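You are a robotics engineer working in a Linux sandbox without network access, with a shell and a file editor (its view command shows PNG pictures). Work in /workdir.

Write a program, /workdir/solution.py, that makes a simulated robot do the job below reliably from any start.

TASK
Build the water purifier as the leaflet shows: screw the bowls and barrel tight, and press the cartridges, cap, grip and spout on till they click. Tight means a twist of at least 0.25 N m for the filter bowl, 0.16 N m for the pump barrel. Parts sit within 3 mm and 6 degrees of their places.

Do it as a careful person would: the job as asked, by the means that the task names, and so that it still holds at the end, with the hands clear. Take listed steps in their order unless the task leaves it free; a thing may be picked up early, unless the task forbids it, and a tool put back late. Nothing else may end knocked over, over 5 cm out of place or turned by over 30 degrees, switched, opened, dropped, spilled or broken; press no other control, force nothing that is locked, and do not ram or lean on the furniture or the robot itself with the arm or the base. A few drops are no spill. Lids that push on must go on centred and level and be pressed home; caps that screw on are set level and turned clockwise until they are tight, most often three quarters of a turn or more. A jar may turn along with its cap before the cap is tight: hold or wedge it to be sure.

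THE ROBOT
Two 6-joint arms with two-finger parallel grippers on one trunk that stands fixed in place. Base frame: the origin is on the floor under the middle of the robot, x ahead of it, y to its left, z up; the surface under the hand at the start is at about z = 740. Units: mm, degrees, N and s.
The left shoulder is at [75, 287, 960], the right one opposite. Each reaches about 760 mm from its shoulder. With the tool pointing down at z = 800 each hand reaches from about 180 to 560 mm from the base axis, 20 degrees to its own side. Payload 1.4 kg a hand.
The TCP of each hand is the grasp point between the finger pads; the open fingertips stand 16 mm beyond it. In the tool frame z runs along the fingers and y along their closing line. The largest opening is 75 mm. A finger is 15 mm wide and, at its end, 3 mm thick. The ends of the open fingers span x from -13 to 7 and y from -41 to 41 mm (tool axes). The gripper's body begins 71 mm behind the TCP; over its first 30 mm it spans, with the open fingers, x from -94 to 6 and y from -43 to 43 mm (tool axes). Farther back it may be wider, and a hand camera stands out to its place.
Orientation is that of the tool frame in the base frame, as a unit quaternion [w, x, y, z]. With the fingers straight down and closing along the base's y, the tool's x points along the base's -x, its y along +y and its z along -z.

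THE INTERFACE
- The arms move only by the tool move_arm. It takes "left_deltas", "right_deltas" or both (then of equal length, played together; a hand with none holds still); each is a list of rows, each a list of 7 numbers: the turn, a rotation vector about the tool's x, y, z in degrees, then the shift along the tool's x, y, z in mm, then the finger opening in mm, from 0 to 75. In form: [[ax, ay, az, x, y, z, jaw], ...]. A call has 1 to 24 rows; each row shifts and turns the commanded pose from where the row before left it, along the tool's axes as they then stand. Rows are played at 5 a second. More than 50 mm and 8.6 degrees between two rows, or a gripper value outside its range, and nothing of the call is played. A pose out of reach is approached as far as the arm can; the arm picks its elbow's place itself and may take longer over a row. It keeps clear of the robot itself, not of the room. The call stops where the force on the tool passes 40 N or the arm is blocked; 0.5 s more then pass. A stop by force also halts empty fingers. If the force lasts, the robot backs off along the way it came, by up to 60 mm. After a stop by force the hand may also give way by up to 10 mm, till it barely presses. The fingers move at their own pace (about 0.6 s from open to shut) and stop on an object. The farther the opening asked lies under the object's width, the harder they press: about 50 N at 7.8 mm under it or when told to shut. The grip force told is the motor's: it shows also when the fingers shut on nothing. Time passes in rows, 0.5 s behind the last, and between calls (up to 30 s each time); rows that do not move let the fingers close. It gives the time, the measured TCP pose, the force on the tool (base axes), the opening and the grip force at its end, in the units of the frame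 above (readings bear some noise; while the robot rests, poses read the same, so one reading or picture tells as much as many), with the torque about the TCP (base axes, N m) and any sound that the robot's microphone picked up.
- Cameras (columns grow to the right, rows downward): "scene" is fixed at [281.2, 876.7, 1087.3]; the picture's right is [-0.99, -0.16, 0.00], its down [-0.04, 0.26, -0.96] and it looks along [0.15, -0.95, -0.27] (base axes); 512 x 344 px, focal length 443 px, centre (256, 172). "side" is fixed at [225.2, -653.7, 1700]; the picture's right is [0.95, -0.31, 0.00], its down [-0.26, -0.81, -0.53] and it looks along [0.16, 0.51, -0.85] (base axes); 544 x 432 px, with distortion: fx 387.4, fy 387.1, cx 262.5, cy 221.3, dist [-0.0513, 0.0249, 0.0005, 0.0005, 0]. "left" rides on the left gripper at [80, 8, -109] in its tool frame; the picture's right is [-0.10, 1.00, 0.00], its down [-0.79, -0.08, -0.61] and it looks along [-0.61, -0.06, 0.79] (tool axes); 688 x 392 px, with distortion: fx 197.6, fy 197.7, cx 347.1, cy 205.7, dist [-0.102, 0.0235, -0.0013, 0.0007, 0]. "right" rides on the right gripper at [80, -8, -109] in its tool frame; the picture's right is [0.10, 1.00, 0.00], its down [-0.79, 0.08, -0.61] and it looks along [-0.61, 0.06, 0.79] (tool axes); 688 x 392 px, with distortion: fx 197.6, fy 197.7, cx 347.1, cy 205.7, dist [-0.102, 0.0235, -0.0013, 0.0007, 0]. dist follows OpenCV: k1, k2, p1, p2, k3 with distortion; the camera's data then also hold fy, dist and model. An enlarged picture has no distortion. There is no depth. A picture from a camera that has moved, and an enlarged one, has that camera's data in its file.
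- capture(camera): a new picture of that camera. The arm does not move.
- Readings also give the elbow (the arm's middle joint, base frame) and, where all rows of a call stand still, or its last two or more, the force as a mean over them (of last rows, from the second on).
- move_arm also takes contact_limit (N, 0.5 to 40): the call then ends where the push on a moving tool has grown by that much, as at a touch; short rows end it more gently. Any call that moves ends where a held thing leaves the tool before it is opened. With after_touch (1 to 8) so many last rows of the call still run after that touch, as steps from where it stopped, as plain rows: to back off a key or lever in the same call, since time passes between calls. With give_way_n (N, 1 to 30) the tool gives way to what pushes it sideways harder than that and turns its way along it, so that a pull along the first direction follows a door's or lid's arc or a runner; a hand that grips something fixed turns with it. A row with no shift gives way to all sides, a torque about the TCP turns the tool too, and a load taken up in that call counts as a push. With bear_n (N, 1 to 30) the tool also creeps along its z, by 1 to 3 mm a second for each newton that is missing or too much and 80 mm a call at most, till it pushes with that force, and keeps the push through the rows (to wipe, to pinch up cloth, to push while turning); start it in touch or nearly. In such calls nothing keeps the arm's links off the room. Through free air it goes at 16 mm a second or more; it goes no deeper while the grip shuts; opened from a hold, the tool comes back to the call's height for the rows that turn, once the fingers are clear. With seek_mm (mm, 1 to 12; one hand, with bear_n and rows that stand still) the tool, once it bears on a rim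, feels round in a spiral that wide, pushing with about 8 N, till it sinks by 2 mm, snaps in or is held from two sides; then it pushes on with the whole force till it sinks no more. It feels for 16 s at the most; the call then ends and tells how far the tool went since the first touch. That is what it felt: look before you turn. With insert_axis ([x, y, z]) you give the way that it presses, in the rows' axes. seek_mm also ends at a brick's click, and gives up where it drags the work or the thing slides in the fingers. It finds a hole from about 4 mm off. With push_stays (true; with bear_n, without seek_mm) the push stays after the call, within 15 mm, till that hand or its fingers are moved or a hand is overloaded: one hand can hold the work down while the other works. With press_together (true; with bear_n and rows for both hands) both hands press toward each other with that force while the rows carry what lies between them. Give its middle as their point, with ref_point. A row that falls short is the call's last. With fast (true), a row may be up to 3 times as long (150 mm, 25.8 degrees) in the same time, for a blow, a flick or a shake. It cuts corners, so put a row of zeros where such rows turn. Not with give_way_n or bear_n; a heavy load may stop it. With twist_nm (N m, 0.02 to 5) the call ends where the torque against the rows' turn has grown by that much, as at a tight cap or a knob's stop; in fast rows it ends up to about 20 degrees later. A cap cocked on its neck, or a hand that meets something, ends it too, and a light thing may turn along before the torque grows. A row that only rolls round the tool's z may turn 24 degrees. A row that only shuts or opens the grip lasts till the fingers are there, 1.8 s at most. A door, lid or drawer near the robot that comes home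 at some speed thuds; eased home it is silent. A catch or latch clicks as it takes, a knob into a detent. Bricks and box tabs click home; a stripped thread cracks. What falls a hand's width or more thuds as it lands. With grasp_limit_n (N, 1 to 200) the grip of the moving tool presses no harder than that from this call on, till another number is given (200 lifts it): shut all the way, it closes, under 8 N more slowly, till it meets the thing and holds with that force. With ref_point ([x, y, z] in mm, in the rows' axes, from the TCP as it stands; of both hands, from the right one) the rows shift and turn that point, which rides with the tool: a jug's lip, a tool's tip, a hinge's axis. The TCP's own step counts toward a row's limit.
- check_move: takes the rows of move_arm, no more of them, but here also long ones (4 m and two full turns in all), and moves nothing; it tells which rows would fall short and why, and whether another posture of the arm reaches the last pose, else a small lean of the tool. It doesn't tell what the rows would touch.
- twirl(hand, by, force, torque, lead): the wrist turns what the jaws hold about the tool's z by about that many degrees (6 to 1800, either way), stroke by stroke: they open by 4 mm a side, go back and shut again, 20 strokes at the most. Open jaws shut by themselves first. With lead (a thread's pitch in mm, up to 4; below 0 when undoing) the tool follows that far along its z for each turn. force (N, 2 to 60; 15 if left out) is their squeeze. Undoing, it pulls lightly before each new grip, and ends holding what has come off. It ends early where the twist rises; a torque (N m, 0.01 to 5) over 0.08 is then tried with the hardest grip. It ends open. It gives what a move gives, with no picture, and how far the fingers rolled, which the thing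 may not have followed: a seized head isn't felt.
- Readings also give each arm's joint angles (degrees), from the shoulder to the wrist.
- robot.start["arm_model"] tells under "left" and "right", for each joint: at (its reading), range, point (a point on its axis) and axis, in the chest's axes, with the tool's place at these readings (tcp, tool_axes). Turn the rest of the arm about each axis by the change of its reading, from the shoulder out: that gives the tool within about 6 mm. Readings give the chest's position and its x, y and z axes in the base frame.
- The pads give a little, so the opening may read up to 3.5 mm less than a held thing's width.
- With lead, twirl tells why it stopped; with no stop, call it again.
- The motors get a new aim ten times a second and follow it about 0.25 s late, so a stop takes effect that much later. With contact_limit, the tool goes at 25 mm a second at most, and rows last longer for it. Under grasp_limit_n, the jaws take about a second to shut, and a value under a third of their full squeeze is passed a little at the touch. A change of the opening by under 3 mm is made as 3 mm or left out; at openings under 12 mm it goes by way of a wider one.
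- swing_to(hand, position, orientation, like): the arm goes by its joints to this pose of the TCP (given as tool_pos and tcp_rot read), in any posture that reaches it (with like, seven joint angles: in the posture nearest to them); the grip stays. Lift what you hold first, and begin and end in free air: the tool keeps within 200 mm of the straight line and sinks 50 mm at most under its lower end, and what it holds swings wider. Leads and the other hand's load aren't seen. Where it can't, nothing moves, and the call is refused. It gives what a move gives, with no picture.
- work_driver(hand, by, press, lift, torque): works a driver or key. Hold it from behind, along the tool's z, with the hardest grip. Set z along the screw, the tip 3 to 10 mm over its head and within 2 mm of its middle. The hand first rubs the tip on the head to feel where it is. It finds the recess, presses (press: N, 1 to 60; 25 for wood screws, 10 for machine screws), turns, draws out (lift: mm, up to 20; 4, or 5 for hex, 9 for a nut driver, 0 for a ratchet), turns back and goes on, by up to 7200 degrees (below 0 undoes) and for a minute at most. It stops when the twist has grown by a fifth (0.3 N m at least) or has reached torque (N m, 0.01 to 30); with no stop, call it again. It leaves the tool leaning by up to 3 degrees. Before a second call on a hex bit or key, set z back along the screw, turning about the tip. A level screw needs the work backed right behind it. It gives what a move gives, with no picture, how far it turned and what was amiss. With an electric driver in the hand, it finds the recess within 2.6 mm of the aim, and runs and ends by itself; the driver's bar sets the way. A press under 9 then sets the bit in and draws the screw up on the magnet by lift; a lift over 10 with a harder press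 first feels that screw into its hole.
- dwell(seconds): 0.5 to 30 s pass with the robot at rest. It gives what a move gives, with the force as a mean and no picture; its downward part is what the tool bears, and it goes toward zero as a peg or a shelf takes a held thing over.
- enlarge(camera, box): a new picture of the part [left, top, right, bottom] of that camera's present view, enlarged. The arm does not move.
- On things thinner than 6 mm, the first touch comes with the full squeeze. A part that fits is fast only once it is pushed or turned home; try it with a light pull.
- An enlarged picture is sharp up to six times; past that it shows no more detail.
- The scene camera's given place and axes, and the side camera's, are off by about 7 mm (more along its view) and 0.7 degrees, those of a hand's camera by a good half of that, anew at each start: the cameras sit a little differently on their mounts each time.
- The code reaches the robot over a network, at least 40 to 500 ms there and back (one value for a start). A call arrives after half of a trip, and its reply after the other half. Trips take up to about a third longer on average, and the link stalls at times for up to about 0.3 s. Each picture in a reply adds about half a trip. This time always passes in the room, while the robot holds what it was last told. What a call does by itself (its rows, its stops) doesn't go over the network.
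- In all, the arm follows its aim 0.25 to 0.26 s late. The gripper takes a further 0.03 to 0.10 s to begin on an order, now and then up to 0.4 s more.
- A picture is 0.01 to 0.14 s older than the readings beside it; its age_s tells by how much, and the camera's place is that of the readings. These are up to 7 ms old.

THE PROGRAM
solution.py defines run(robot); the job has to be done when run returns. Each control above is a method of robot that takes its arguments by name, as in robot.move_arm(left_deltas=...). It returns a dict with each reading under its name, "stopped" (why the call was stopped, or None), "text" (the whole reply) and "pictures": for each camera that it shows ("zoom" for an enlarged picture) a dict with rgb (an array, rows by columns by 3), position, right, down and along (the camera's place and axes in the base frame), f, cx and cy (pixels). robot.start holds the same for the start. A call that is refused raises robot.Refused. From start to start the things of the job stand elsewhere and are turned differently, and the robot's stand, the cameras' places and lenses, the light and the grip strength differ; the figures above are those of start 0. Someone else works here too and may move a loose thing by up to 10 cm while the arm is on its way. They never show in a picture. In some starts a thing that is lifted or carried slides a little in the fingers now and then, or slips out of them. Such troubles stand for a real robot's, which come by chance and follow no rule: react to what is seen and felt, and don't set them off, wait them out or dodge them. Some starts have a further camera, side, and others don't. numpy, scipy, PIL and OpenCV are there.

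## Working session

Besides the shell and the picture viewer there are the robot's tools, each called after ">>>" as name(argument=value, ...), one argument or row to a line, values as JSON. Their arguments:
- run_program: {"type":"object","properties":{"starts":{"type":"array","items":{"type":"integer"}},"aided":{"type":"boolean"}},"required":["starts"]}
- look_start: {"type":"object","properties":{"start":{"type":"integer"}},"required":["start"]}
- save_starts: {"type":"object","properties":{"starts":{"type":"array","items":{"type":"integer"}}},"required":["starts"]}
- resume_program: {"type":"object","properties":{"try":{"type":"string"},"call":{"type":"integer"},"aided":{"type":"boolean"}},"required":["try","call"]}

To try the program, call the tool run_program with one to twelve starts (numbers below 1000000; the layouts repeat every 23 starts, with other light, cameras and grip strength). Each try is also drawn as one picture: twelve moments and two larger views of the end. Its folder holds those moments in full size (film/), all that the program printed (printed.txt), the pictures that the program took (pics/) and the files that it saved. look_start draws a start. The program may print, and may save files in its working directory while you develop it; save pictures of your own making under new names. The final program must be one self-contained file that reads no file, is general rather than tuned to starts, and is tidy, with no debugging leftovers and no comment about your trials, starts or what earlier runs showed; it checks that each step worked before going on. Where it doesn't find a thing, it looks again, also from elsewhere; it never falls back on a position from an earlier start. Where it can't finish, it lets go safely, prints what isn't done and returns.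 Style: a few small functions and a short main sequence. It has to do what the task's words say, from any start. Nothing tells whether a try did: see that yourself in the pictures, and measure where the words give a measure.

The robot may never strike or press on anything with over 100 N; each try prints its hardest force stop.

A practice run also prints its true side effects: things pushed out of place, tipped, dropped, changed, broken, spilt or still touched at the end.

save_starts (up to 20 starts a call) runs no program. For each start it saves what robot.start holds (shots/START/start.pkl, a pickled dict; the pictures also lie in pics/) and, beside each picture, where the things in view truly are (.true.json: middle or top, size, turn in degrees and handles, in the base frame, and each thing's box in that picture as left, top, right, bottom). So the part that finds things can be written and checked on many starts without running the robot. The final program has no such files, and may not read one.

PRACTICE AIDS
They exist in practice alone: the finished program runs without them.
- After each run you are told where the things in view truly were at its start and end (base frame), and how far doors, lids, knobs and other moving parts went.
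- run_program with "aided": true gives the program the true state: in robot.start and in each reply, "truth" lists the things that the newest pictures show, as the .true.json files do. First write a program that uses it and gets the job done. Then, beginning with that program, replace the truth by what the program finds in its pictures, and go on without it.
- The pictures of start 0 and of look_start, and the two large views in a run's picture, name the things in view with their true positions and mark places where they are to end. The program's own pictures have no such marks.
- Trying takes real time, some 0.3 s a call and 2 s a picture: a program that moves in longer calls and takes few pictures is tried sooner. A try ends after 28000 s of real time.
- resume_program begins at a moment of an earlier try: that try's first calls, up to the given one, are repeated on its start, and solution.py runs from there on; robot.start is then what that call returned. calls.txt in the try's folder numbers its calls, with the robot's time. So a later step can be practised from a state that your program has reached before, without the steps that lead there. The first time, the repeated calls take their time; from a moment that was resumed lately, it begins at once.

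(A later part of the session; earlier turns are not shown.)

```bash
cd /workdir && ls -la && wc -l src/*.py dev/*.py && cat src/a_head.py src/b_shapes.py src/c_parts.py
```

```text
total 44
drwxr-xr-x  9 agent agent 4096 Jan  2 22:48 .
drwxr-xr-x 22 root  root  4096 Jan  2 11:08 ..
drwxr-xr-x  3 agent agent 4096 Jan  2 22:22 dev
drwxr-xr-x  2 agent agent 4096 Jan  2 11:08 pics
drwxr-xr-x 49 agent agent 4096 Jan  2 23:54 runs
drwxr-xr-x 17 agent agent 4096 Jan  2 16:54 shots
-rw-r--r--  1 agent agent  504 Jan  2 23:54 solution.py
drwxr-xr-x  2 agent agent 4096 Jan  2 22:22 src
drwxr-xr-x  3 agent agent 4096 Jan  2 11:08 start0
drwxr-xr-x  2 agent agent 4096 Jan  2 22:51 tmp
    78 src/a_head.py
   176 src/b_shapes.py
    55 src/c_parts.py
   117 src/c_view.py
   183 src/d_arm.py
   106 src/e_calib.py
    88 src/f_bench.py
   113 src/g_find.py
   107 src/h_plan.py
    92 src/i_hands.py
    74 src/j_fit.py
    12 src/k_main.py
    68 dev/basefit.py
  1204 dev/core.py
    52 dev/dbg.py
    67 dev/fit.py
    26 dev/geo.py
    24 dev/geofit.py
    56 dev/harness.py
    43 dev/kin.py
    40 dev/kinfit.py
    46 dev/kinfit2.py
    12 dev/mont.py
     8 dev/pics.py
    18 dev/t_id.py
    14 dev/t_id2.py
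    10 dev/t_id3.py
    20 dev/t_id4.py
    17 dev/t_plan.py
    29 dev/util.py
   103 dev/vis.py
  3058 total
"""Builds the water purifier with two soft arms and their hand cameras.

All poses are 4x4 matrices in mm, in the frame of the purifier's base: the origin lies on the table under
its middle, y points to its pump end and z up. A part's own z runs from its lower end to its upper end.
"""
import collections
import copy
import itertools

import cv2
import numpy as np
from numpy.linalg import inv, norm
from scipy.optimize import least_squares
from scipy.spatial.transform import Rotation


class Failed(Exception):
    """A step did not work."""


# ---------------------------------------------------------------- geometry

X, Y, Z = np.eye(3)


def unit(v):
    return v / (norm(v, axis=-1, keepdims=True) + 1e-12)


def rot(axis, degrees):
    """Turn(s) about the axis x, y or z."""
    a = np.radians(degrees)
    T = np.tile(np.eye(4), np.shape(a) + (1, 1))
    i, j = {'x': (1, 2), 'y': (2, 0), 'z': (0, 1)}[axis]
    T[..., i, i] = T[..., j, j] = np.cos(a)
    T[..., j, i], T[..., i, j] = np.sin(a), -np.sin(a)
    return T


def shift(x=0, y=0, z=0):
    p = np.stack(np.broadcast_arrays(x, y, z), -1)
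    T = np.tile(np.eye(4), p.shape[:-1] + (1, 1))
    T[..., :3, 3] = p
    return T


def frame(rotation, position):
    T = shift(*position)
    T[:3, :3] = rotation.as_matrix()
    return T


def apply(T, points):
    return np.asarray(points, float) @ np.swapaxes(T[..., :3, :3], -1, -2) + (T[:3, 3] if T.ndim == 2 else T[..., None, :3, 3])


def twist(w, centre=np.zeros(3)):
    """The motion that turns by the rotation vector w[:3] about the centre and shifts by w[3:]."""
    R = Rotation.from_rotvec(w[:3], degrees=True)
    return frame(R, centre - R.apply(centre) + w[3:])


def untwist(T, centre=np.zeros(3)):
    return np.r_[Rotation.from_matrix(T[:3, :3]).as_rotvec(degrees=True), apply(T, centre) - centre]


def angle(a, b):
    return np.degrees(np.arccos(np.clip((unit(a) * unit(b)).sum(-1), -1, 1)))


def azimuth(v):
    return np.degrees(np.arctan2(v[..., 1], v[..., 0]))


def wrap(degrees):
    return (degrees + 180) % 360 - 180


# ---------------------------------------------------------------- shapes

# A material: the change of colour that is met on leaving its outline (zero: any change), and its brightness.
ANY = (0, 0, 0)
PAINT, BLUE, RED = ((1.5, 0, -1.1), 2), ((.8, 0, -.8), 3), ((-.8, .8, 0), 3)
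BRASS, WHITE, BLACK = ((-.6, -.3, .8), 5), ((-.33, -.33, -.33), 8), ((.33, .33, .33), 1)
GREY, STEEL, WOOD = (ANY, 4), (ANY, 7), (ANY, 4)


def circle(n):
    a = np.arange(n) * 2 * np.pi / n
    return np.c_[np.cos(a), np.sin(a), 0 * a]


def between(a, b, spacing):
    n = max(int(norm(np.subtract(b, a)) / spacing), 1)
    return a + (np.arange(n)[:, None] + .5) / n * np.subtract(b, a)


def edge_rows(points, along, outward, change):
    """Edge samples: each row holds a point, the edge's direction, its outer side and the change of colour."""
    return np.hstack(np.broadcast_arrays(points, along, outward, change))


def hull(planes):
    """A convex solid: its planes (outward normal, offset), filled up to a common number."""
    planes = np.array(planes, float)
    return np.resize(planes / norm(planes[:, :3], axis=1, keepdims=True), (14, 4))


class Cylinder:
    def __init__(self, radius, z0, z1, material, place=np.eye(4), ends=(1, 1), bores=(0, 0)):
        """ends: 0 where the rim doesn't show, 1 for a free end, or the material that goes on beyond it."""
        self.radius, self.z, self.material, self.place, self.ends, self.bores = radius, (z0, z1), material, place, ends, bores
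        self.solid = hull(np.r_[np.c_[circle(12), [-.97 * radius] * 12], [[*Z, -z1], [*-Z, z0]]]) @ inv(place)
        self.skin = self.points(8)

    def points(self, spacing):
        ring = circle(4 * int(1.5 * self.radius / spacing + 1)) * self.radius
        levels = np.linspace(*self.z, int(np.ptp(self.z) / spacing) + 2)
        return apply(self.place, np.vstack([ring + z * Z for z in levels] + [ring[::2] / 2 + z * Z for z in self.z]))

    def edges(self, eye):
        eye, r, (change, brightness) = apply(inv(self.place), eye), self.radius, self.material
        half = np.degrees(np.arccos(min(r / norm(eye[:2]), 1)))
        rows = [edge_rows(between(r * side + self.z[0] * Z, r * side + self.z[1] * Z, 4), Z, side, change)
                for side in rot('z', azimuth(eye) + np.array([-half, half]))[:, :3, 0]]
        for z, out, end, bore in zip(self.z, (-Z, Z), self.ends, self.bores):
            side = circle(int(10 + 1.4 * r))
            rim, along = r * side + z * Z, np.cross(Z, side)
            side_seen, face_seen = ((eye - rim) * side).sum(1) > 0, (eye - rim) @ out > 0
            if end == 1:
                rows.append(edge_rows(rim, along, side + out, change)[side_seen != face_seen])
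                rows.append(edge_rows(rim, along, side - out, ANY)[side_seen & face_seen])
            elif end:
                rows.append(edge_rows(rim, along, out, np.sign(end[1] - brightness) * np.ones(3) / 3)[side_seen])
            if bore:
                rows.append(edge_rows(bore * side + z * Z, along, -side, ANY)[face_seen][::1 + (bore < r / 2)])
        return moved_edges(self.place, np.vstack(rows))


class Box:
    def __init__(self, low, high, material, bevel=0.):
        self.low, self.high, self.material, self.bevel = np.array(low, float), np.array(high, float), material, bevel
        self.solid = hull(np.r_[np.c_[np.eye(3), .6 * bevel - self.high], np.c_[-np.eye(3), self.low + .6 * bevel]])
        self.skin = self.points(16)

    def points(self, spacing):
        axes = [np.linspace(a, b, int((b - a) / spacing) + 2) for a, b in zip(self.low, self.high)]
        grid = np.stack(np.meshgrid(*axes), -1).reshape(-1, 3)
        return grid[((grid == self.high) | (grid == self.low) & (Z == 0)).any(1)]

    def edges(self, eye):
        middle, half, rows = (self.low + self.high) / 2, (self.high - self.low) / 2 - self.bevel, []
        for n, m, along in [(s * n, t * m, np.cross(n, m)) for n, m in ((X, Y), (X, Z), (Y, Z)) for s in (-1, 1) for t in (-1, 1)]:
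            corner = middle + (n + m) * half
            a, b = (eye - corner) @ n, (eye - corner) @ m
            if a * b < 0:
                out = unit(abs(b) * n + abs(a) * m)
                points = between(corner - along * half, corner + along * half, 6) + self.bevel * out
                rows.append(edge_rows(points, along, out, self.material[0]))
        return np.vstack(rows)


class Fingertips:
    """The outline of the open fingers as the hand's camera sees it, in the tool frame."""
    middle = np.zeros(3)
    lines = [((6.5, 40.2, 14.5), (6.5, 44.4, -9), Y), ((6.5, 45.9, -14), (6.5, 50.9, -26), Y), ((5.5, 37.5, 16), (-2, 37.5, 16), Z),
             ((-7.3, 37.5, 14), (-24.6, 37.5, -8), Z - X), ((6.2, 37.8, 16), (6.2, 39.7, 16), Z)]

    def edges(self, pose, eye):
        return moved_edges(pose, np.vstack([edge_rows(between(a * m, b * m, 1 if a[2] != b[2] else .4), unit(b * m - a * m), out * m, PAINT[0])
                                            for a, b, out in self.lines for m in (X + Y + Z, X - Y + Z)]))


def moved_edges(T, rows):
    R = T[:3, :3].T
    return np.c_[rows[:, :3] @ R + T[:3, 3], rows[:, 3:6] @ R, rows[:, 6:9] @ R, rows[:, 9:]]


def hidden(points, eye, solids):
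    """Which points the solids hide from the eye."""
    a = solids[..., :3] @ points.T + solids[..., 3:] + .4
    b = solids[..., :3] @ eye[:, None] + solids[..., 3:] + .4
    crossing = a / (a - b + 1e-12)
    enters = np.where(a > 0, np.where(b < 0, crossing, 9), 0).max(1)
    leaves = np.where((a <= 0) & (b > 0), crossing, 1).min(1)
    return (enters < leaves).any(0)


class Shape:
    """A rigid thing made of cylinders and boxes."""

    def __init__(self, *pieces):
        self.pieces = pieces
        self.solids = np.array([p.solid for p in pieces])
        self.skin = np.vstack([p.skin for p in pieces])
        self.middle = (self.skin.min(0) + self.skin.max(0)) / 2

    def edges(self, pose, eye):
        """The edges that the thing shows to the eye at that pose."""
        eye = apply(inv(pose), eye)
        rows = np.vstack([p.edges(eye) for p in self.pieces])
        return moved_edges(pose, rows[~hidden(rows[:, :3], eye, self.solids)])


def tube(radius, path, material):
    """Cylinders along a path of (x, z) points."""
    return [Cylinder(radius, 0, np.hypot(c - a, d - b), material, shift(a, 0, b) @ rot('y', np.degrees(np.arctan2(c - a, d - b))),
                     (0, int((c, d) == path[-1]))) for (a, b), (c, d) in zip(path, path[1:])]


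def cartridge(material):
    return Shape(Cylinder(16.5, 0, 14, GREY, ends=(1, material), bores=(6.5, 0)), Cylinder(16.1, 14, 74, material, ends=(0, 0)),
                 Cylinder(16.5, 74, 80, material, ends=(0, 1)))


PUMP, SEDIMENT, CARBON, OUT = (shift(0, y, 25.8) for y in (105, 25, -60, -125))
BASE = Shape(
    Box((-36.4, -144.6, .9), (36.4, 144.6, 25.8), PAINT, bevel=2), Box((-11, 145, 0), (11, 166.5, 4.4), BLUE),
    Box((-11, -166.5, 0), (11, -145, 4.4), BLUE), Cylinder(11.9, 0, 18, BRASS, OUT, bores=(0, 6.4)),
    Cylinder(10.8, 0, 10, BRASS, PUMP, (1, 0)), Cylinder(9.5, 10, 14.2, BRASS, PUMP, (0, 1)),
    *[piece for boss in (SEDIMENT, CARBON) for piece in (
        Cylinder(20.5, 0, 12, WHITE, boss, (0, 0)), Cylinder(19.1, 12, 18.2, WHITE, boss, (0, 1)), Cylinder(5, 18, 28.4, WHITE, boss, (0, 1)))])
SEAL = Shape(Cylinder(26.5, 0, 4, RED, bores=(21.1, 21.1)))
BOWL = Shape(Cylinder(27, 0, 104, BLUE, bores=(22.5, 0)), Cylinder(17, 104, 108, BLUE, ends=(0, 0)))
BARREL = Shape(Cylinder(16, 0, 58.5, STEEL, ends=(1, 0), bores=(12.6, 0)), Cylinder(16.3, 58.5, 82, GREY, ends=(STEEL, STEEL)),
               Cylinder(16, 82, 100, STEEL, ends=(0, 1), bores=(0, 13)))
PISTON = Shape(Cylinder(11, 0, 12, RED), Cylinder(3.9, 12, 125, STEEL, ends=(0, 1)))
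CAP = Shape(Cylinder(21, 0, 15, BLACK, bores=(16.5, 4.5)))
GRIP = Shape(Cylinder(12, 0, 17, RED, ends=(1, 0)), Cylinder(21, 17, 27, RED), Cylinder(13, 27, 31, RED, ends=(0, 0)))
SPOUT = Shape(Cylinder(5.8, 0, 18, BRASS, ends=(1, 0)), Cylinder(10, 18, 40, BRASS),
              *tube(4.3, [(0, 40), (0, 68), (2.3, 76.5), (8.5, 82.7), (17, 85), (32.5, 85), (40.6, 81.6), (44, 73.5), (44, 65)], STEEL))
HOLDER = Shape(Box((-24.5, -24.5, 0), (24.5, 24.5, 25), WOOD))
RACK = Shape(Box((-23, -74, 0), (23, 74, 4), WOOD), Box((-17, -74, 0), (-11, 74, 10), WOOD), Box((11, -74, 0), (17, 74, 10), WOOD))


def hand_solids(gap):
    """The hand in the tool frame: fingers, body, wrist and camera."""
    fingers = [hull([(0, -s, 0, gap / 2), (0, s, .3, -gap / 2 - 7.5), (1, 0, 0, -7), (0, 0, 1, -16), (0, 0, -1, -60),
                     (-54, 0, 57, -1180), (-1, 0, 0, -101), (0, s, 0, -gap / 2 - 26)]) for s in (-1, 1)]
    return np.r_[fingers, HAND.solids]


def finger_points(gap):
    outline = [(7, 0, -48), (7, 0, 16), (-3, 0, 16), (-60, 0, -38), (-101, 0, -48), (-40, 0, -48), (-10, 0, 0)]
    points = np.vstack([outline] + [between(a, b, 8) for a, b in zip(outline, outline[1:])])
    thickness = np.interp(points[:, 2:], [-50, -10, 16], [26, 7, 2.7])
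    return np.vstack([points + side * Y * (gap / 2 + share * thickness) for side in (-1, 1) for share in (0, 1)])


HAND = Shape(Box((-101, -43, -85), (6, 43, -48), GREY), Cylinder(32, -200, -85, GREY, shift(x=-44)),
             Box((-15, -14, -132), (75, 14, -114), GREY), Cylinder(14.5, -21, 21, GREY, shift(87.3, 0, -118.5) @ rot('x', 90)))
HAND_POINTS = np.vstack([piece.points(spacing) for piece, spacing in zip(HAND.pieces, (18, 20, 18, 9))])


# ---------------------------------------------------------------- the parts

TILTS, SPINS = np.r_[-145:50:10, 50, 54, 58, 65:130:10, 130:146:5], np.arange(0, 360, 9)


def lying(height, slope=0, spin=0):
    return shift(z=height) @ rot('y', 90 + slope) @ rot('z', spin)


def within(points, solids, margin=0):
    """Whether any of the points (of each set) is inside one of the solids."""
    depths = points @ solids[..., :3].reshape(-1, 3).T + solids[..., 3].ravel()
    return (depths.reshape(*points.shape[:-1], *solids.shape[:2]).max(-1) < margin).any((-1, -2))


class Part:
    """A loose part, where it is (pose) and where it belongs (seat).

    rests: how it may rest on the table. holds: where to grip it (height, width, depth between the fingers, way off its axis).
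    mark: a stretch of its length, and by how much that is lighter or rougher than the same stretch at its other end.
    fill: the share of its outline that has its colour. entry: how far over its seat it first meets it.
    """

    def __init__(self, name, shape, colour, seat, entry, rests, holds, mark=None, fill=1., keyed=False, squeeze=200):
        self.name, self.shape, self.colour, self.seat, self.entry = name, shape, colour, seat, entry
        self.mark, self.fill, self.keyed, self.squeeze, self.pose, self.fitted = mark, fill, keyed, squeeze, None, False
        self.rests = [shift(*-apply(rest, shape.middle)[:2]) @ rest for rest in rests]
        self.heights, self.widths, self.depths, aside = np.transpose([(*hold, 0)[:4] for hold in holds])
        self.grasps = (shift(z=self.heights[:, None, None]) @ rot('z', SPINS) @ rot('y', 180 - TILTS[:, None])
                       @ shift(2.8 - .3 * self.depths, aside, -self.depths)[:, None, None])
        self.clear = np.array([[~within(apply(inv(row), shape.skin), hand_solids(width + 4)) for row in rows]
                               for rows, width in zip(self.grasps, self.widths)])

    @property
    def middle(self):
        return apply(self.pose, self.shape.middle)


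def purifier_parts():
    """The parts in the order of the leaflet."""
    upright, bosses = np.eye(4), (SEDIMENT, CARBON)
    return [*(Part('seal', SEAL, 'red', boss @ shift(z=22), 4, [shift(z=10), upright], [(2, 5.4, 13, y) for y in (-23.8, 23.8)], fill=.35, squeeze=20) for boss in bosses),
            *(Part(f'{name} cartridge', cartridge(material), 'grey', boss @ shift(z=18.2), 10, [lying(16.5), upright],
                   [(66, 32.5, 6), (68, 32.5, 12), (40, 32.5, 8), (12, 32.5, 12)], (5, 13, cue, contrast))
              for name, material, boss, cue, contrast in (('sediment', WHITE, SEDIMENT, 'rough', -.42), ('carbon', BLACK, CARBON, 'light', .4))),
            *(Part('bowl', BOWL, 'blue', boss @ shift(z=4), 94, [lying(27), upright], [(88, 54, 2), (90, 54, 12), (55, 54, 7), (14, 54, 12)],
                   (76, 98, 'rough', .25)) for boss in bosses),
            Part('barrel', BARREL, 'grey', PUMP, 14, [lying(16.2), upright], [(85, 32.5, 6), (88, 32.5, 12), (50, 32.5, 8), (12, 32.5, 12)], (62, 78, 'light', -.17)),
            Part('piston', PISTON, 'red', PUMP @ shift(z=14.2), 86, [shift(z=4), lying(11, 3.4)], [(112, 7.8, 6)], fill=.12),
            Part('cap', CAP, 'grey', PUMP @ shift(z=90), 50, [upright], [(10, 42, 12)]),
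            Part('grip', GRIP, 'red', PUMP @ shift(z=125), 14, [upright], [(22, 42, 6), (24, 42, 12)]),
            Part('spout', SPOUT, 'brass', OUT @ rot('z', -90), 18, [lying(10, 0, -83), lying(10, 0, 83)], [(29, 20, 9), (29, 20, 12), (74, 8.6, 4)],
                 fill=.4, keyed=True)]
```

```bash
cd /workdir && cat src/c_view.py src/d_arm.py
```

```text
# ---------------------------------------------------------------- pictures

class View:
    """A picture without distortion, the pose of its camera and the solids that stand in its way."""

    def __init__(self, picture, pose, screens):
        self.rgb, self.pose, self.screens = picture['rgb'], pose, screens
        self.f, self.centre = picture['f'], np.array([picture['cx'], picture['cy']]) - .5
        self.image = cv2.GaussianBlur(np.sqrt(self.rgb.astype(np.float32) + 4), (0, 0), .7)

    def behind(self, solids):
        """The same view with further solids in its way."""
        view = copy.copy(self)
        view.screens = np.r_[self.screens, solids @ self.pose]
        return view

    def local(self, points):
        return (points - self.pose[:3, 3]) @ self.pose[:3, :3]

    def project(self, points):
        p = self.local(points)
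        return self.centre + self.f * p[..., :2] / np.maximum(p[..., 2:], 1)

    def covers(self, pixels):
        return ((pixels > 3) & (pixels < np.array(self.rgb.shape[1::-1]) - 4)).all(-1)

    def sees(self, points):
        return self.covers(self.project(points)) & ~hidden(self.local(points), np.zeros(3), self.screens)

    def normals(self, edges):
        """Where the edges lie in the picture, and their outward directions there."""
        pixels = self.project(edges[:, :3])
        normal = unit(self.project(edges[:, :3] + .1 * edges[:, 3:6]) - pixels) @ [[0, 1], [-1, 0]]
        outward = self.project(edges[:, :3] + .1 * edges[:, 6:9]) - pixels
        return pixels, normal * np.where((outward * normal).sum(1) < 0, -1, 1)[:, None]


def sample(image, pixels):
    p = pixels.astype(np.float32).reshape(len(pixels), -1, 2)
    values = cv2.remap(image, p[..., 0], p[..., 1], cv2.INTER_LINEAR, borderMode=cv2.BORDER_REPLICATE)
    return values.reshape(pixels.shape[:-1] + image.shape[2:])


def contrast(steps, change):
    """How strong the colour steps are, and how strong in the way that is expected."""
    grey = steps.mean(-1, keepdims=True)
    strength = np.sqrt(grey[..., 0] ** 2 + 4 * ((steps - grey) ** 2).mean(-1))
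    return strength, np.where(change.any(-1), np.maximum((steps * change).sum(-1), 0), .7 * strength)


def nearest_edges(view, edges, reach):
    """For each edge sample: the way (px) to the picture's edge, the trust in it and the direction."""
    pixels, normal = view.normals(edges)
    k = np.arange(-int(2 * reach) - 3, int(2 * reach) + 4)
    across = pixels[:, None] + k[:, None] * normal[:, None]
    along = 1.5 * normal[:, None] @ [[0, 1], [-1, 0]]
    colours = sum(sample(view.image, across + s * along) for s in (-1, 0, 1)) / 3
    strength, fitting = contrast(colours[:, 2:] - colours[:, :-2], edges[:, None, 9:])
    before, here, after, fitting, k = strength[:, :-2], strength[:, 1:-1], strength[:, 2:], fitting[:, 1:-1], k[2:-2]
    merit = np.where((here >= before) & (here > after), fitting / (fitting + .6), 0) * np.exp(-.5 * (k / reach) ** 2)
    best = np.arange(len(edges)), merit.argmax(1)
    way = k[best[1]] + np.clip((before - after) / (2 * (before - 2 * here + after) - 1e-6), -.5, .5)[best]
    return way, (merit[best] > 0) * fitting[best] ** 2 / (fitting[best] ** 2 + .09), normal


def fit(shape, pose, views, spread, reach=6, colours=True):
    """Moves the pose till the shape's edges lie on those of the pictures. Gives it and the share of edges met.

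    spread: how far it may be expected to turn (degrees) and shift (mm), about and along the world's axes.
    colours: whether the edges have to show the changes of colour that they do against the table.
    """
    prior, start, met = np.diag(1 / np.square(spread, dtype=float)), pose, 0
    for reach in np.repeat(np.geomspace(reach, 1.3, 5), 2):
        centre, rows = apply(pose, shape.middle), []
        for view in views:
            edges = shape.edges(pose, view.pose[:3, 3])
            edges = edges[view.sees(edges[:, :3])]
            edges[:, 9:] *= colours
            if len(edges):
                way, trust, normal = nearest_edges(view, edges, reach)
                p = view.local(edges[:, :3])
                pull = view.f / p[:, 2:] * np.c_[normal, -(normal * p[:, :2]).sum(1) / p[:, 2]] @ view.pose[:3, :3].T
                rows.append(np.c_[np.radians(np.cross(edges[:, :3] - centre, pull)), pull, way, trust])
        if sum(map(len, rows)) < 12:
            return start, 0
        rows, step = np.vstack(rows), np.zeros(6)
        J, way, trust = rows[:, :6], rows[:, 6], rows[:, 7]
        back = prior @ untwist(start @ inv(pose), centre)
        for _ in range(4):
            weight = trust / (1 + (2 * (way - J @ step) / reach) ** 2) ** 2 / reach
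            step = np.linalg.solve(J.T * weight @ J + prior, J.T * weight @ way + back)
        pose, met = twist(step, centre) @ pose, np.mean(trust * (abs(way - J @ step) < 1.3))
    return pose, met


def search(shape, poses, view, span, count=3):
    """Slides each of the poses over the table by up to span mm; gives those that meet the most edges."""
    pixel = norm(apply(poses[0], shape.middle) - view.pose[:3, 3]) / view.f
    step = max(span / 30, 2 * pixel, 2.5)
    blur = cv2.GaussianBlur(view.image, (0, 0), .5 * step / pixel)
    slopes = [cv2.Sobel(blur, cv2.CV_32F, i, 1 - i) * (step / pixel / 5) for i in (1, 0)]
    offsets = np.stack(np.meshgrid(*[np.arange(-span, span + 1, step)] * 2, [0]), -1).reshape(-1, 3)
    found = []
    for pose in poses:
        edges = shape.edges(pose, view.pose[:3, 3])
        edges = edges[::len(edges) // 70 + 1]
        normal = view.normals(edges)[1].astype(np.float32)[:, None, :, None]
        pixels = view.project(edges[:, None, :3] + offsets)
        gx, gy = (sample(s, pixels) for s in slopes)
        fitting = contrast(gx * normal[:, :, 0] + gy * normal[:, :, 1], edges[:, None, 9:].astype(np.float32))[1]
        askew = contrast(gx * normal[:, :, 1] - gy * normal[:, :, 0], np.zeros(3))[0]
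        fitting = np.maximum(fitting - askew, 0) * view.covers(pixels)
        merit = (fitting / (fitting + .4)).mean(0)
        found.append((merit.max(), shift(*offsets[merit.argmax()]) @ pose))
    return [pose for _, pose in sorted(found, key=lambda f: -f[0])[:count]]


# ---------------------------------------------------------------- arms

LOW, HIGH = np.array([-100, -80, 32, -84, -84, -114]), np.array([100, 112, 165, 84, 84, 114])
FOREARM, CRANK = np.hypot(60, 245), np.degrees(np.arctan2(60, 245))
FRICTION = np.array([.28, .6, .22, .22, .42, .35])
STIFFNESS = np.array([80, 80, 80, 10, 10, 10])
FLEX = .05
TABLE = 740
OPEN = 75


def links(side, q):
    """The poses of elbow, wrist and tool in the robot's frame for the joint angles q."""
    q = np.moveaxis(q, -1, 0)
    elbow = shift(60, 300 * side, 960) @ rot('z', q[0]) @ shift(20) @ rot('y', q[1]) @ shift(z=264) @ rot('y', q[2])
    wrist = elbow @ shift(-60, 0, 245) @ rot('y', q[3]) @ shift(z=74)
    return elbow, wrist, wrist @ rot('x', q[4]) @ rot('z', q[5]) @ shift(44, 0, 166.3)


def forward(side, q):
    return links(side, q)[2]


def inverse(side, T):
    """The joint angles for the tool's pose in the robot's frame; NaN where it is out of reach."""
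    wrist = (T @ [-44, 0, -166.3, 1])[..., :3] - [60, 300 * side, 960]
    M = rot('z', -azimuth(wrist)) @ T
    pitch = np.radians((np.degrees(np.arctan2(M[..., 0, 2], M[..., 2, 2])) + 40) % 360 - 40)
    r, z = np.hypot(wrist[..., 0], wrist[..., 1]) - 20 - 74 * np.sin(pitch), wrist[..., 2] - 74 * np.cos(pitch)
    with np.errstate(invalid='ignore'):
        bend = np.arccos((r * r + z * z - 264 ** 2 - FOREARM ** 2) / (2 * 264 * FOREARM))
    lift = np.arctan2(r, z) - np.arctan2(FOREARM * np.sin(bend), 264 + FOREARM * np.cos(bend))
    q = [np.radians(azimuth(wrist)), lift, bend, pitch - lift - bend,
         np.arcsin(np.clip(-M[..., 1, 2], -1, 1)), np.arctan2(M[..., 1, 0], M[..., 1, 1])]
    return np.degrees(np.stack(q, -1)) + [0, 0, CRANK, -CRANK, 0, 0]


def camera_pose(picture):
    return frame(Rotation.from_matrix(np.transpose([picture[k] for k in ('right', 'down', 'along')])), picture['position'])


def straight(a, b):
    """Poses along the straight way from a to b."""
    w = untwist(b @ inv(a), a[:3, 3])
    n = int(max(norm(w[:3]) / 4, norm(w[3:]) / 8)) + 1
    return np.array([twist(w * k / n, a[:3, 3]) @ a for k in range(1, n + 1)])


class Arm:
    """One arm: turns its readings into true poses and drives it against the friction of its joints."""

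    def __init__(self, robot, name):
        self.robot, self.name, self.side = robot, name, 1 if name == 'left' else -1
        self.offset, self.sag, self.stand = np.zeros(6), np.zeros(3), np.array([-530., 0, -TABLE])
        self.fix, self.jaw, self.part, self.hold = np.eye(4), OPEN, None, None
        self.read(robot.start)
        self.aim, self.lead, self.lens = self.q, np.zeros(6), robot.start['pictures'][name]
        self.mount = self.told_mount = inv(forward(self.side, self.q)) @ camera_pose(self.lens)

    def read(self, reply):
        w, x, y, z = reply[self.name + '_tcp_rot']
        self.q = inverse(self.side, frame(Rotation.from_quat([x, y, z, w]), reply[self.name + '_tool_pos']))
        self.gap, self.force = reply[self.name + '_finger_gap'], np.array(reply[self.name + '_contact_force'])
        self.torque = np.array(reply[self.name + '_ft_torque'])

    def error(self, q):
        """By how much the joints truly stand beyond their readings."""
        levers = np.sin(np.radians(np.cumsum(q[..., 1:4], -1))) * [1, 1, .8]
        error = np.zeros_like(q) + self.offset
        error[..., 1:4] += self.sag * np.cumsum(levers[..., ::-1], -1)[..., ::-1]
        return error

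    def pose_at(self, q):
        return self.fix @ shift(*self.stand) @ forward(self.side, q + self.error(q))

    @property
    def pose(self):
        return self.pose_at(self.q)

    @property
    def shoulder(self):
        return self.stand + [60, 300 * self.side, 960]

    def joints(self, T):
        """The readings at which the tool truly has that pose."""
        q = inverse(self.side, inv(self.fix @ shift(*self.stand)) @ T)
        return q - self.error(q - self.offset)

    def room(self, T):
        """Degrees left to the nearest joint limit at that pose; below zero where it is out of reach."""
        q = self.joints(T)
        return np.nan_to_num(np.minimum(q - LOW, HIGH - q).min(-1), nan=-99)

    def send(self, aims, **options):
        """Plays rows that take the arm's aim through these joint angles."""
        poses = forward(self.side, np.vstack([self.aim, *aims]))
        rows = [[*map(float, untwist(inv(a) @ b)), float(self.jaw)] for a, b in zip(poses, poses[1:])]
        reply = self.robot.move_arm(**{self.name + '_deltas': rows}, **options)
        self.read(reply)
        self.aim = self.q if reply['stopped'] else aims[-1]
        return reply

    def follow(self, path, pace=30, **options):
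        """Goes along a path of joint readings at about pace mm a row."""
        path = np.vstack([self.q, *path])
        if np.isnan(path).any():
            raise Failed(f'the {self.name} arm cannot reach there')
        poses = forward(self.side, path)
        turns = Rotation.from_matrix((inv(poses[:-1]) @ poses[1:])[:, :3, :3]).magnitude()
        lengths = np.r_[0, np.cumsum(np.maximum(norm(np.diff(poses[:, :3, 3], axis=0), axis=1), 320 * turns))]
        n = int(lengths[-1] / pace) + 2
        marks = lengths[-1] * np.clip((np.arange(n + 1) - .5) / (n - 1), 0, 1)
        steps = np.transpose([np.interp(marks, lengths, column) for column in path.T])
        aims, bias = [], self.aim - self.q - self.lead
        for before, q in zip(steps, steps[1:]):
            self.lead = np.clip(self.lead + 8 * (q - before), -FRICTION, FRICTION)
            aims.append(q + self.lead + bias)
        for k in range(0, len(aims), 24):
            reply = self.send(aims[k:k + 24], **options)
            if reply['stopped']:
                break
        return reply

    def move(self, T, pace=20, **options):
        """Takes the tool straight to a pose."""
        return self.follow(self.joints(straight(self.pose, T)), pace, **options)

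    def land(self, T, point):
        """Comes down to a pose with all joints sliding, the one way in which the arm stops twice at about the same place."""
        turns = 3 * unit(np.array(list(itertools.product((-1, -.4, .4, 1), repeat=3))))
        q = self.joints(np.array([[twist(share * np.r_[turn, 15 * Z], point) @ T for share in (1, .5, 0)] for turn in turns]))
        slides = (q[:, 0] - q[:, 2]) / FRICTION
        merit = abs(slides[:, :5]).min(1) + 9 * (slides[:, 0] > 0) + 3 * (slides[:, :5] * self.lead[:5] < 0).sum(1) / 5
        return checked(self, self.follow(q[np.nan_to_num(merit).argmax()], 5))

    def strain(self, q, point, force, torque=np.zeros(3)):
        """How far the aim must lie beyond q for the tool to push and twist so at that point (N, N m)."""
        motions = np.array([untwist(T, point) for T in self.pose_at(q + .01 * np.eye(6)) @ inv(self.pose_at(q))]) * 100
        return np.degrees((motions[:, :3] @ torque + np.degrees(motions[:, 3:]) @ force / 1000) / STIFFNESS)

    def lean(self, aim, **options):
        if np.isnan(aim).any():
            raise Failed(f'the {self.name} arm cannot reach there')
        return self.send(np.linspace(self.aim, aim, 3 + int(abs(aim - self.aim).sum() / 5))[1:], **options)

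    def push(self, T, point, most, rise=2.5):
        """Takes the tool straight down to T, against up to so many N, and eases off. Gives the way that is left."""
        bias, force = self.aim - self.q, 0
        left = untwist(self.pose @ inv(T), point)[5]
        for _ in range(40):
            q = self.joints(shift(z=left - 3) @ T)
            strain = self.strain(q, point, -force * Z)
            reply = self.lean(q + bias + (1 + FLEX) * strain)
            here = self.q - FLEX * strain
            before, left = left, untwist(self.pose_at(here) @ inv(T), point)[5]
            note('push', F=force, left=left, at=untwist(self.pose_at(here) @ inv(T), point)[:5], read=self.force)
            if reply['stopped'] or left < 0 or force == most and before - left < .7:
                break
            force = np.clip(force + rise * np.clip(1 - (before - left) / 2.5, -2, 1), 0, most)
        self.lean(here + bias)
        return left

    def grip(self, jaw, **options):
        self.jaw = jaw
        return self.send([self.aim], **options)

    def look(self, points=None):
        """An enlarged picture that holds these points, or all that lies before the fingers."""
        height, width = self.lens['rgb'].shape[:2]
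        centre, box = np.array([self.lens['cx'], self.lens['cy']]), np.array([width / 4, 0, width * 3 / 4, height / 2])
        if points is not None:
            p = apply(inv(self.pose @ self.mount), points)
            p = np.clip(p[:, :2] / np.maximum(p[:, 2:], 1), -1.3, 1.3)
            r2 = (p ** 2).sum(1, keepdims=True)
            pixels = centre + self.lens['f'] * p * (1 + self.lens['dist'][0] * r2 + self.lens['dist'][1] * r2 ** 2)
            half = np.maximum(np.ptp(pixels, axis=0) / 2 + 5, np.array([width, height]) / 12)
            middle = np.clip((pixels.min(0) + pixels.max(0)) / 2, half, [width, height] - half)
            box = np.clip(np.r_[middle - half, middle + half], 0, [width, height] * 2)
        picture = self.robot.enlarge(camera=self.name, box=[int(b) for b in box])['pictures']['zoom']
        self.q = inverse(self.side, camera_pose(picture) @ inv(self.told_mount))
        return View(picture, self.pose @ self.mount, hand_solids(self.gap)[:3] @ self.mount)
```

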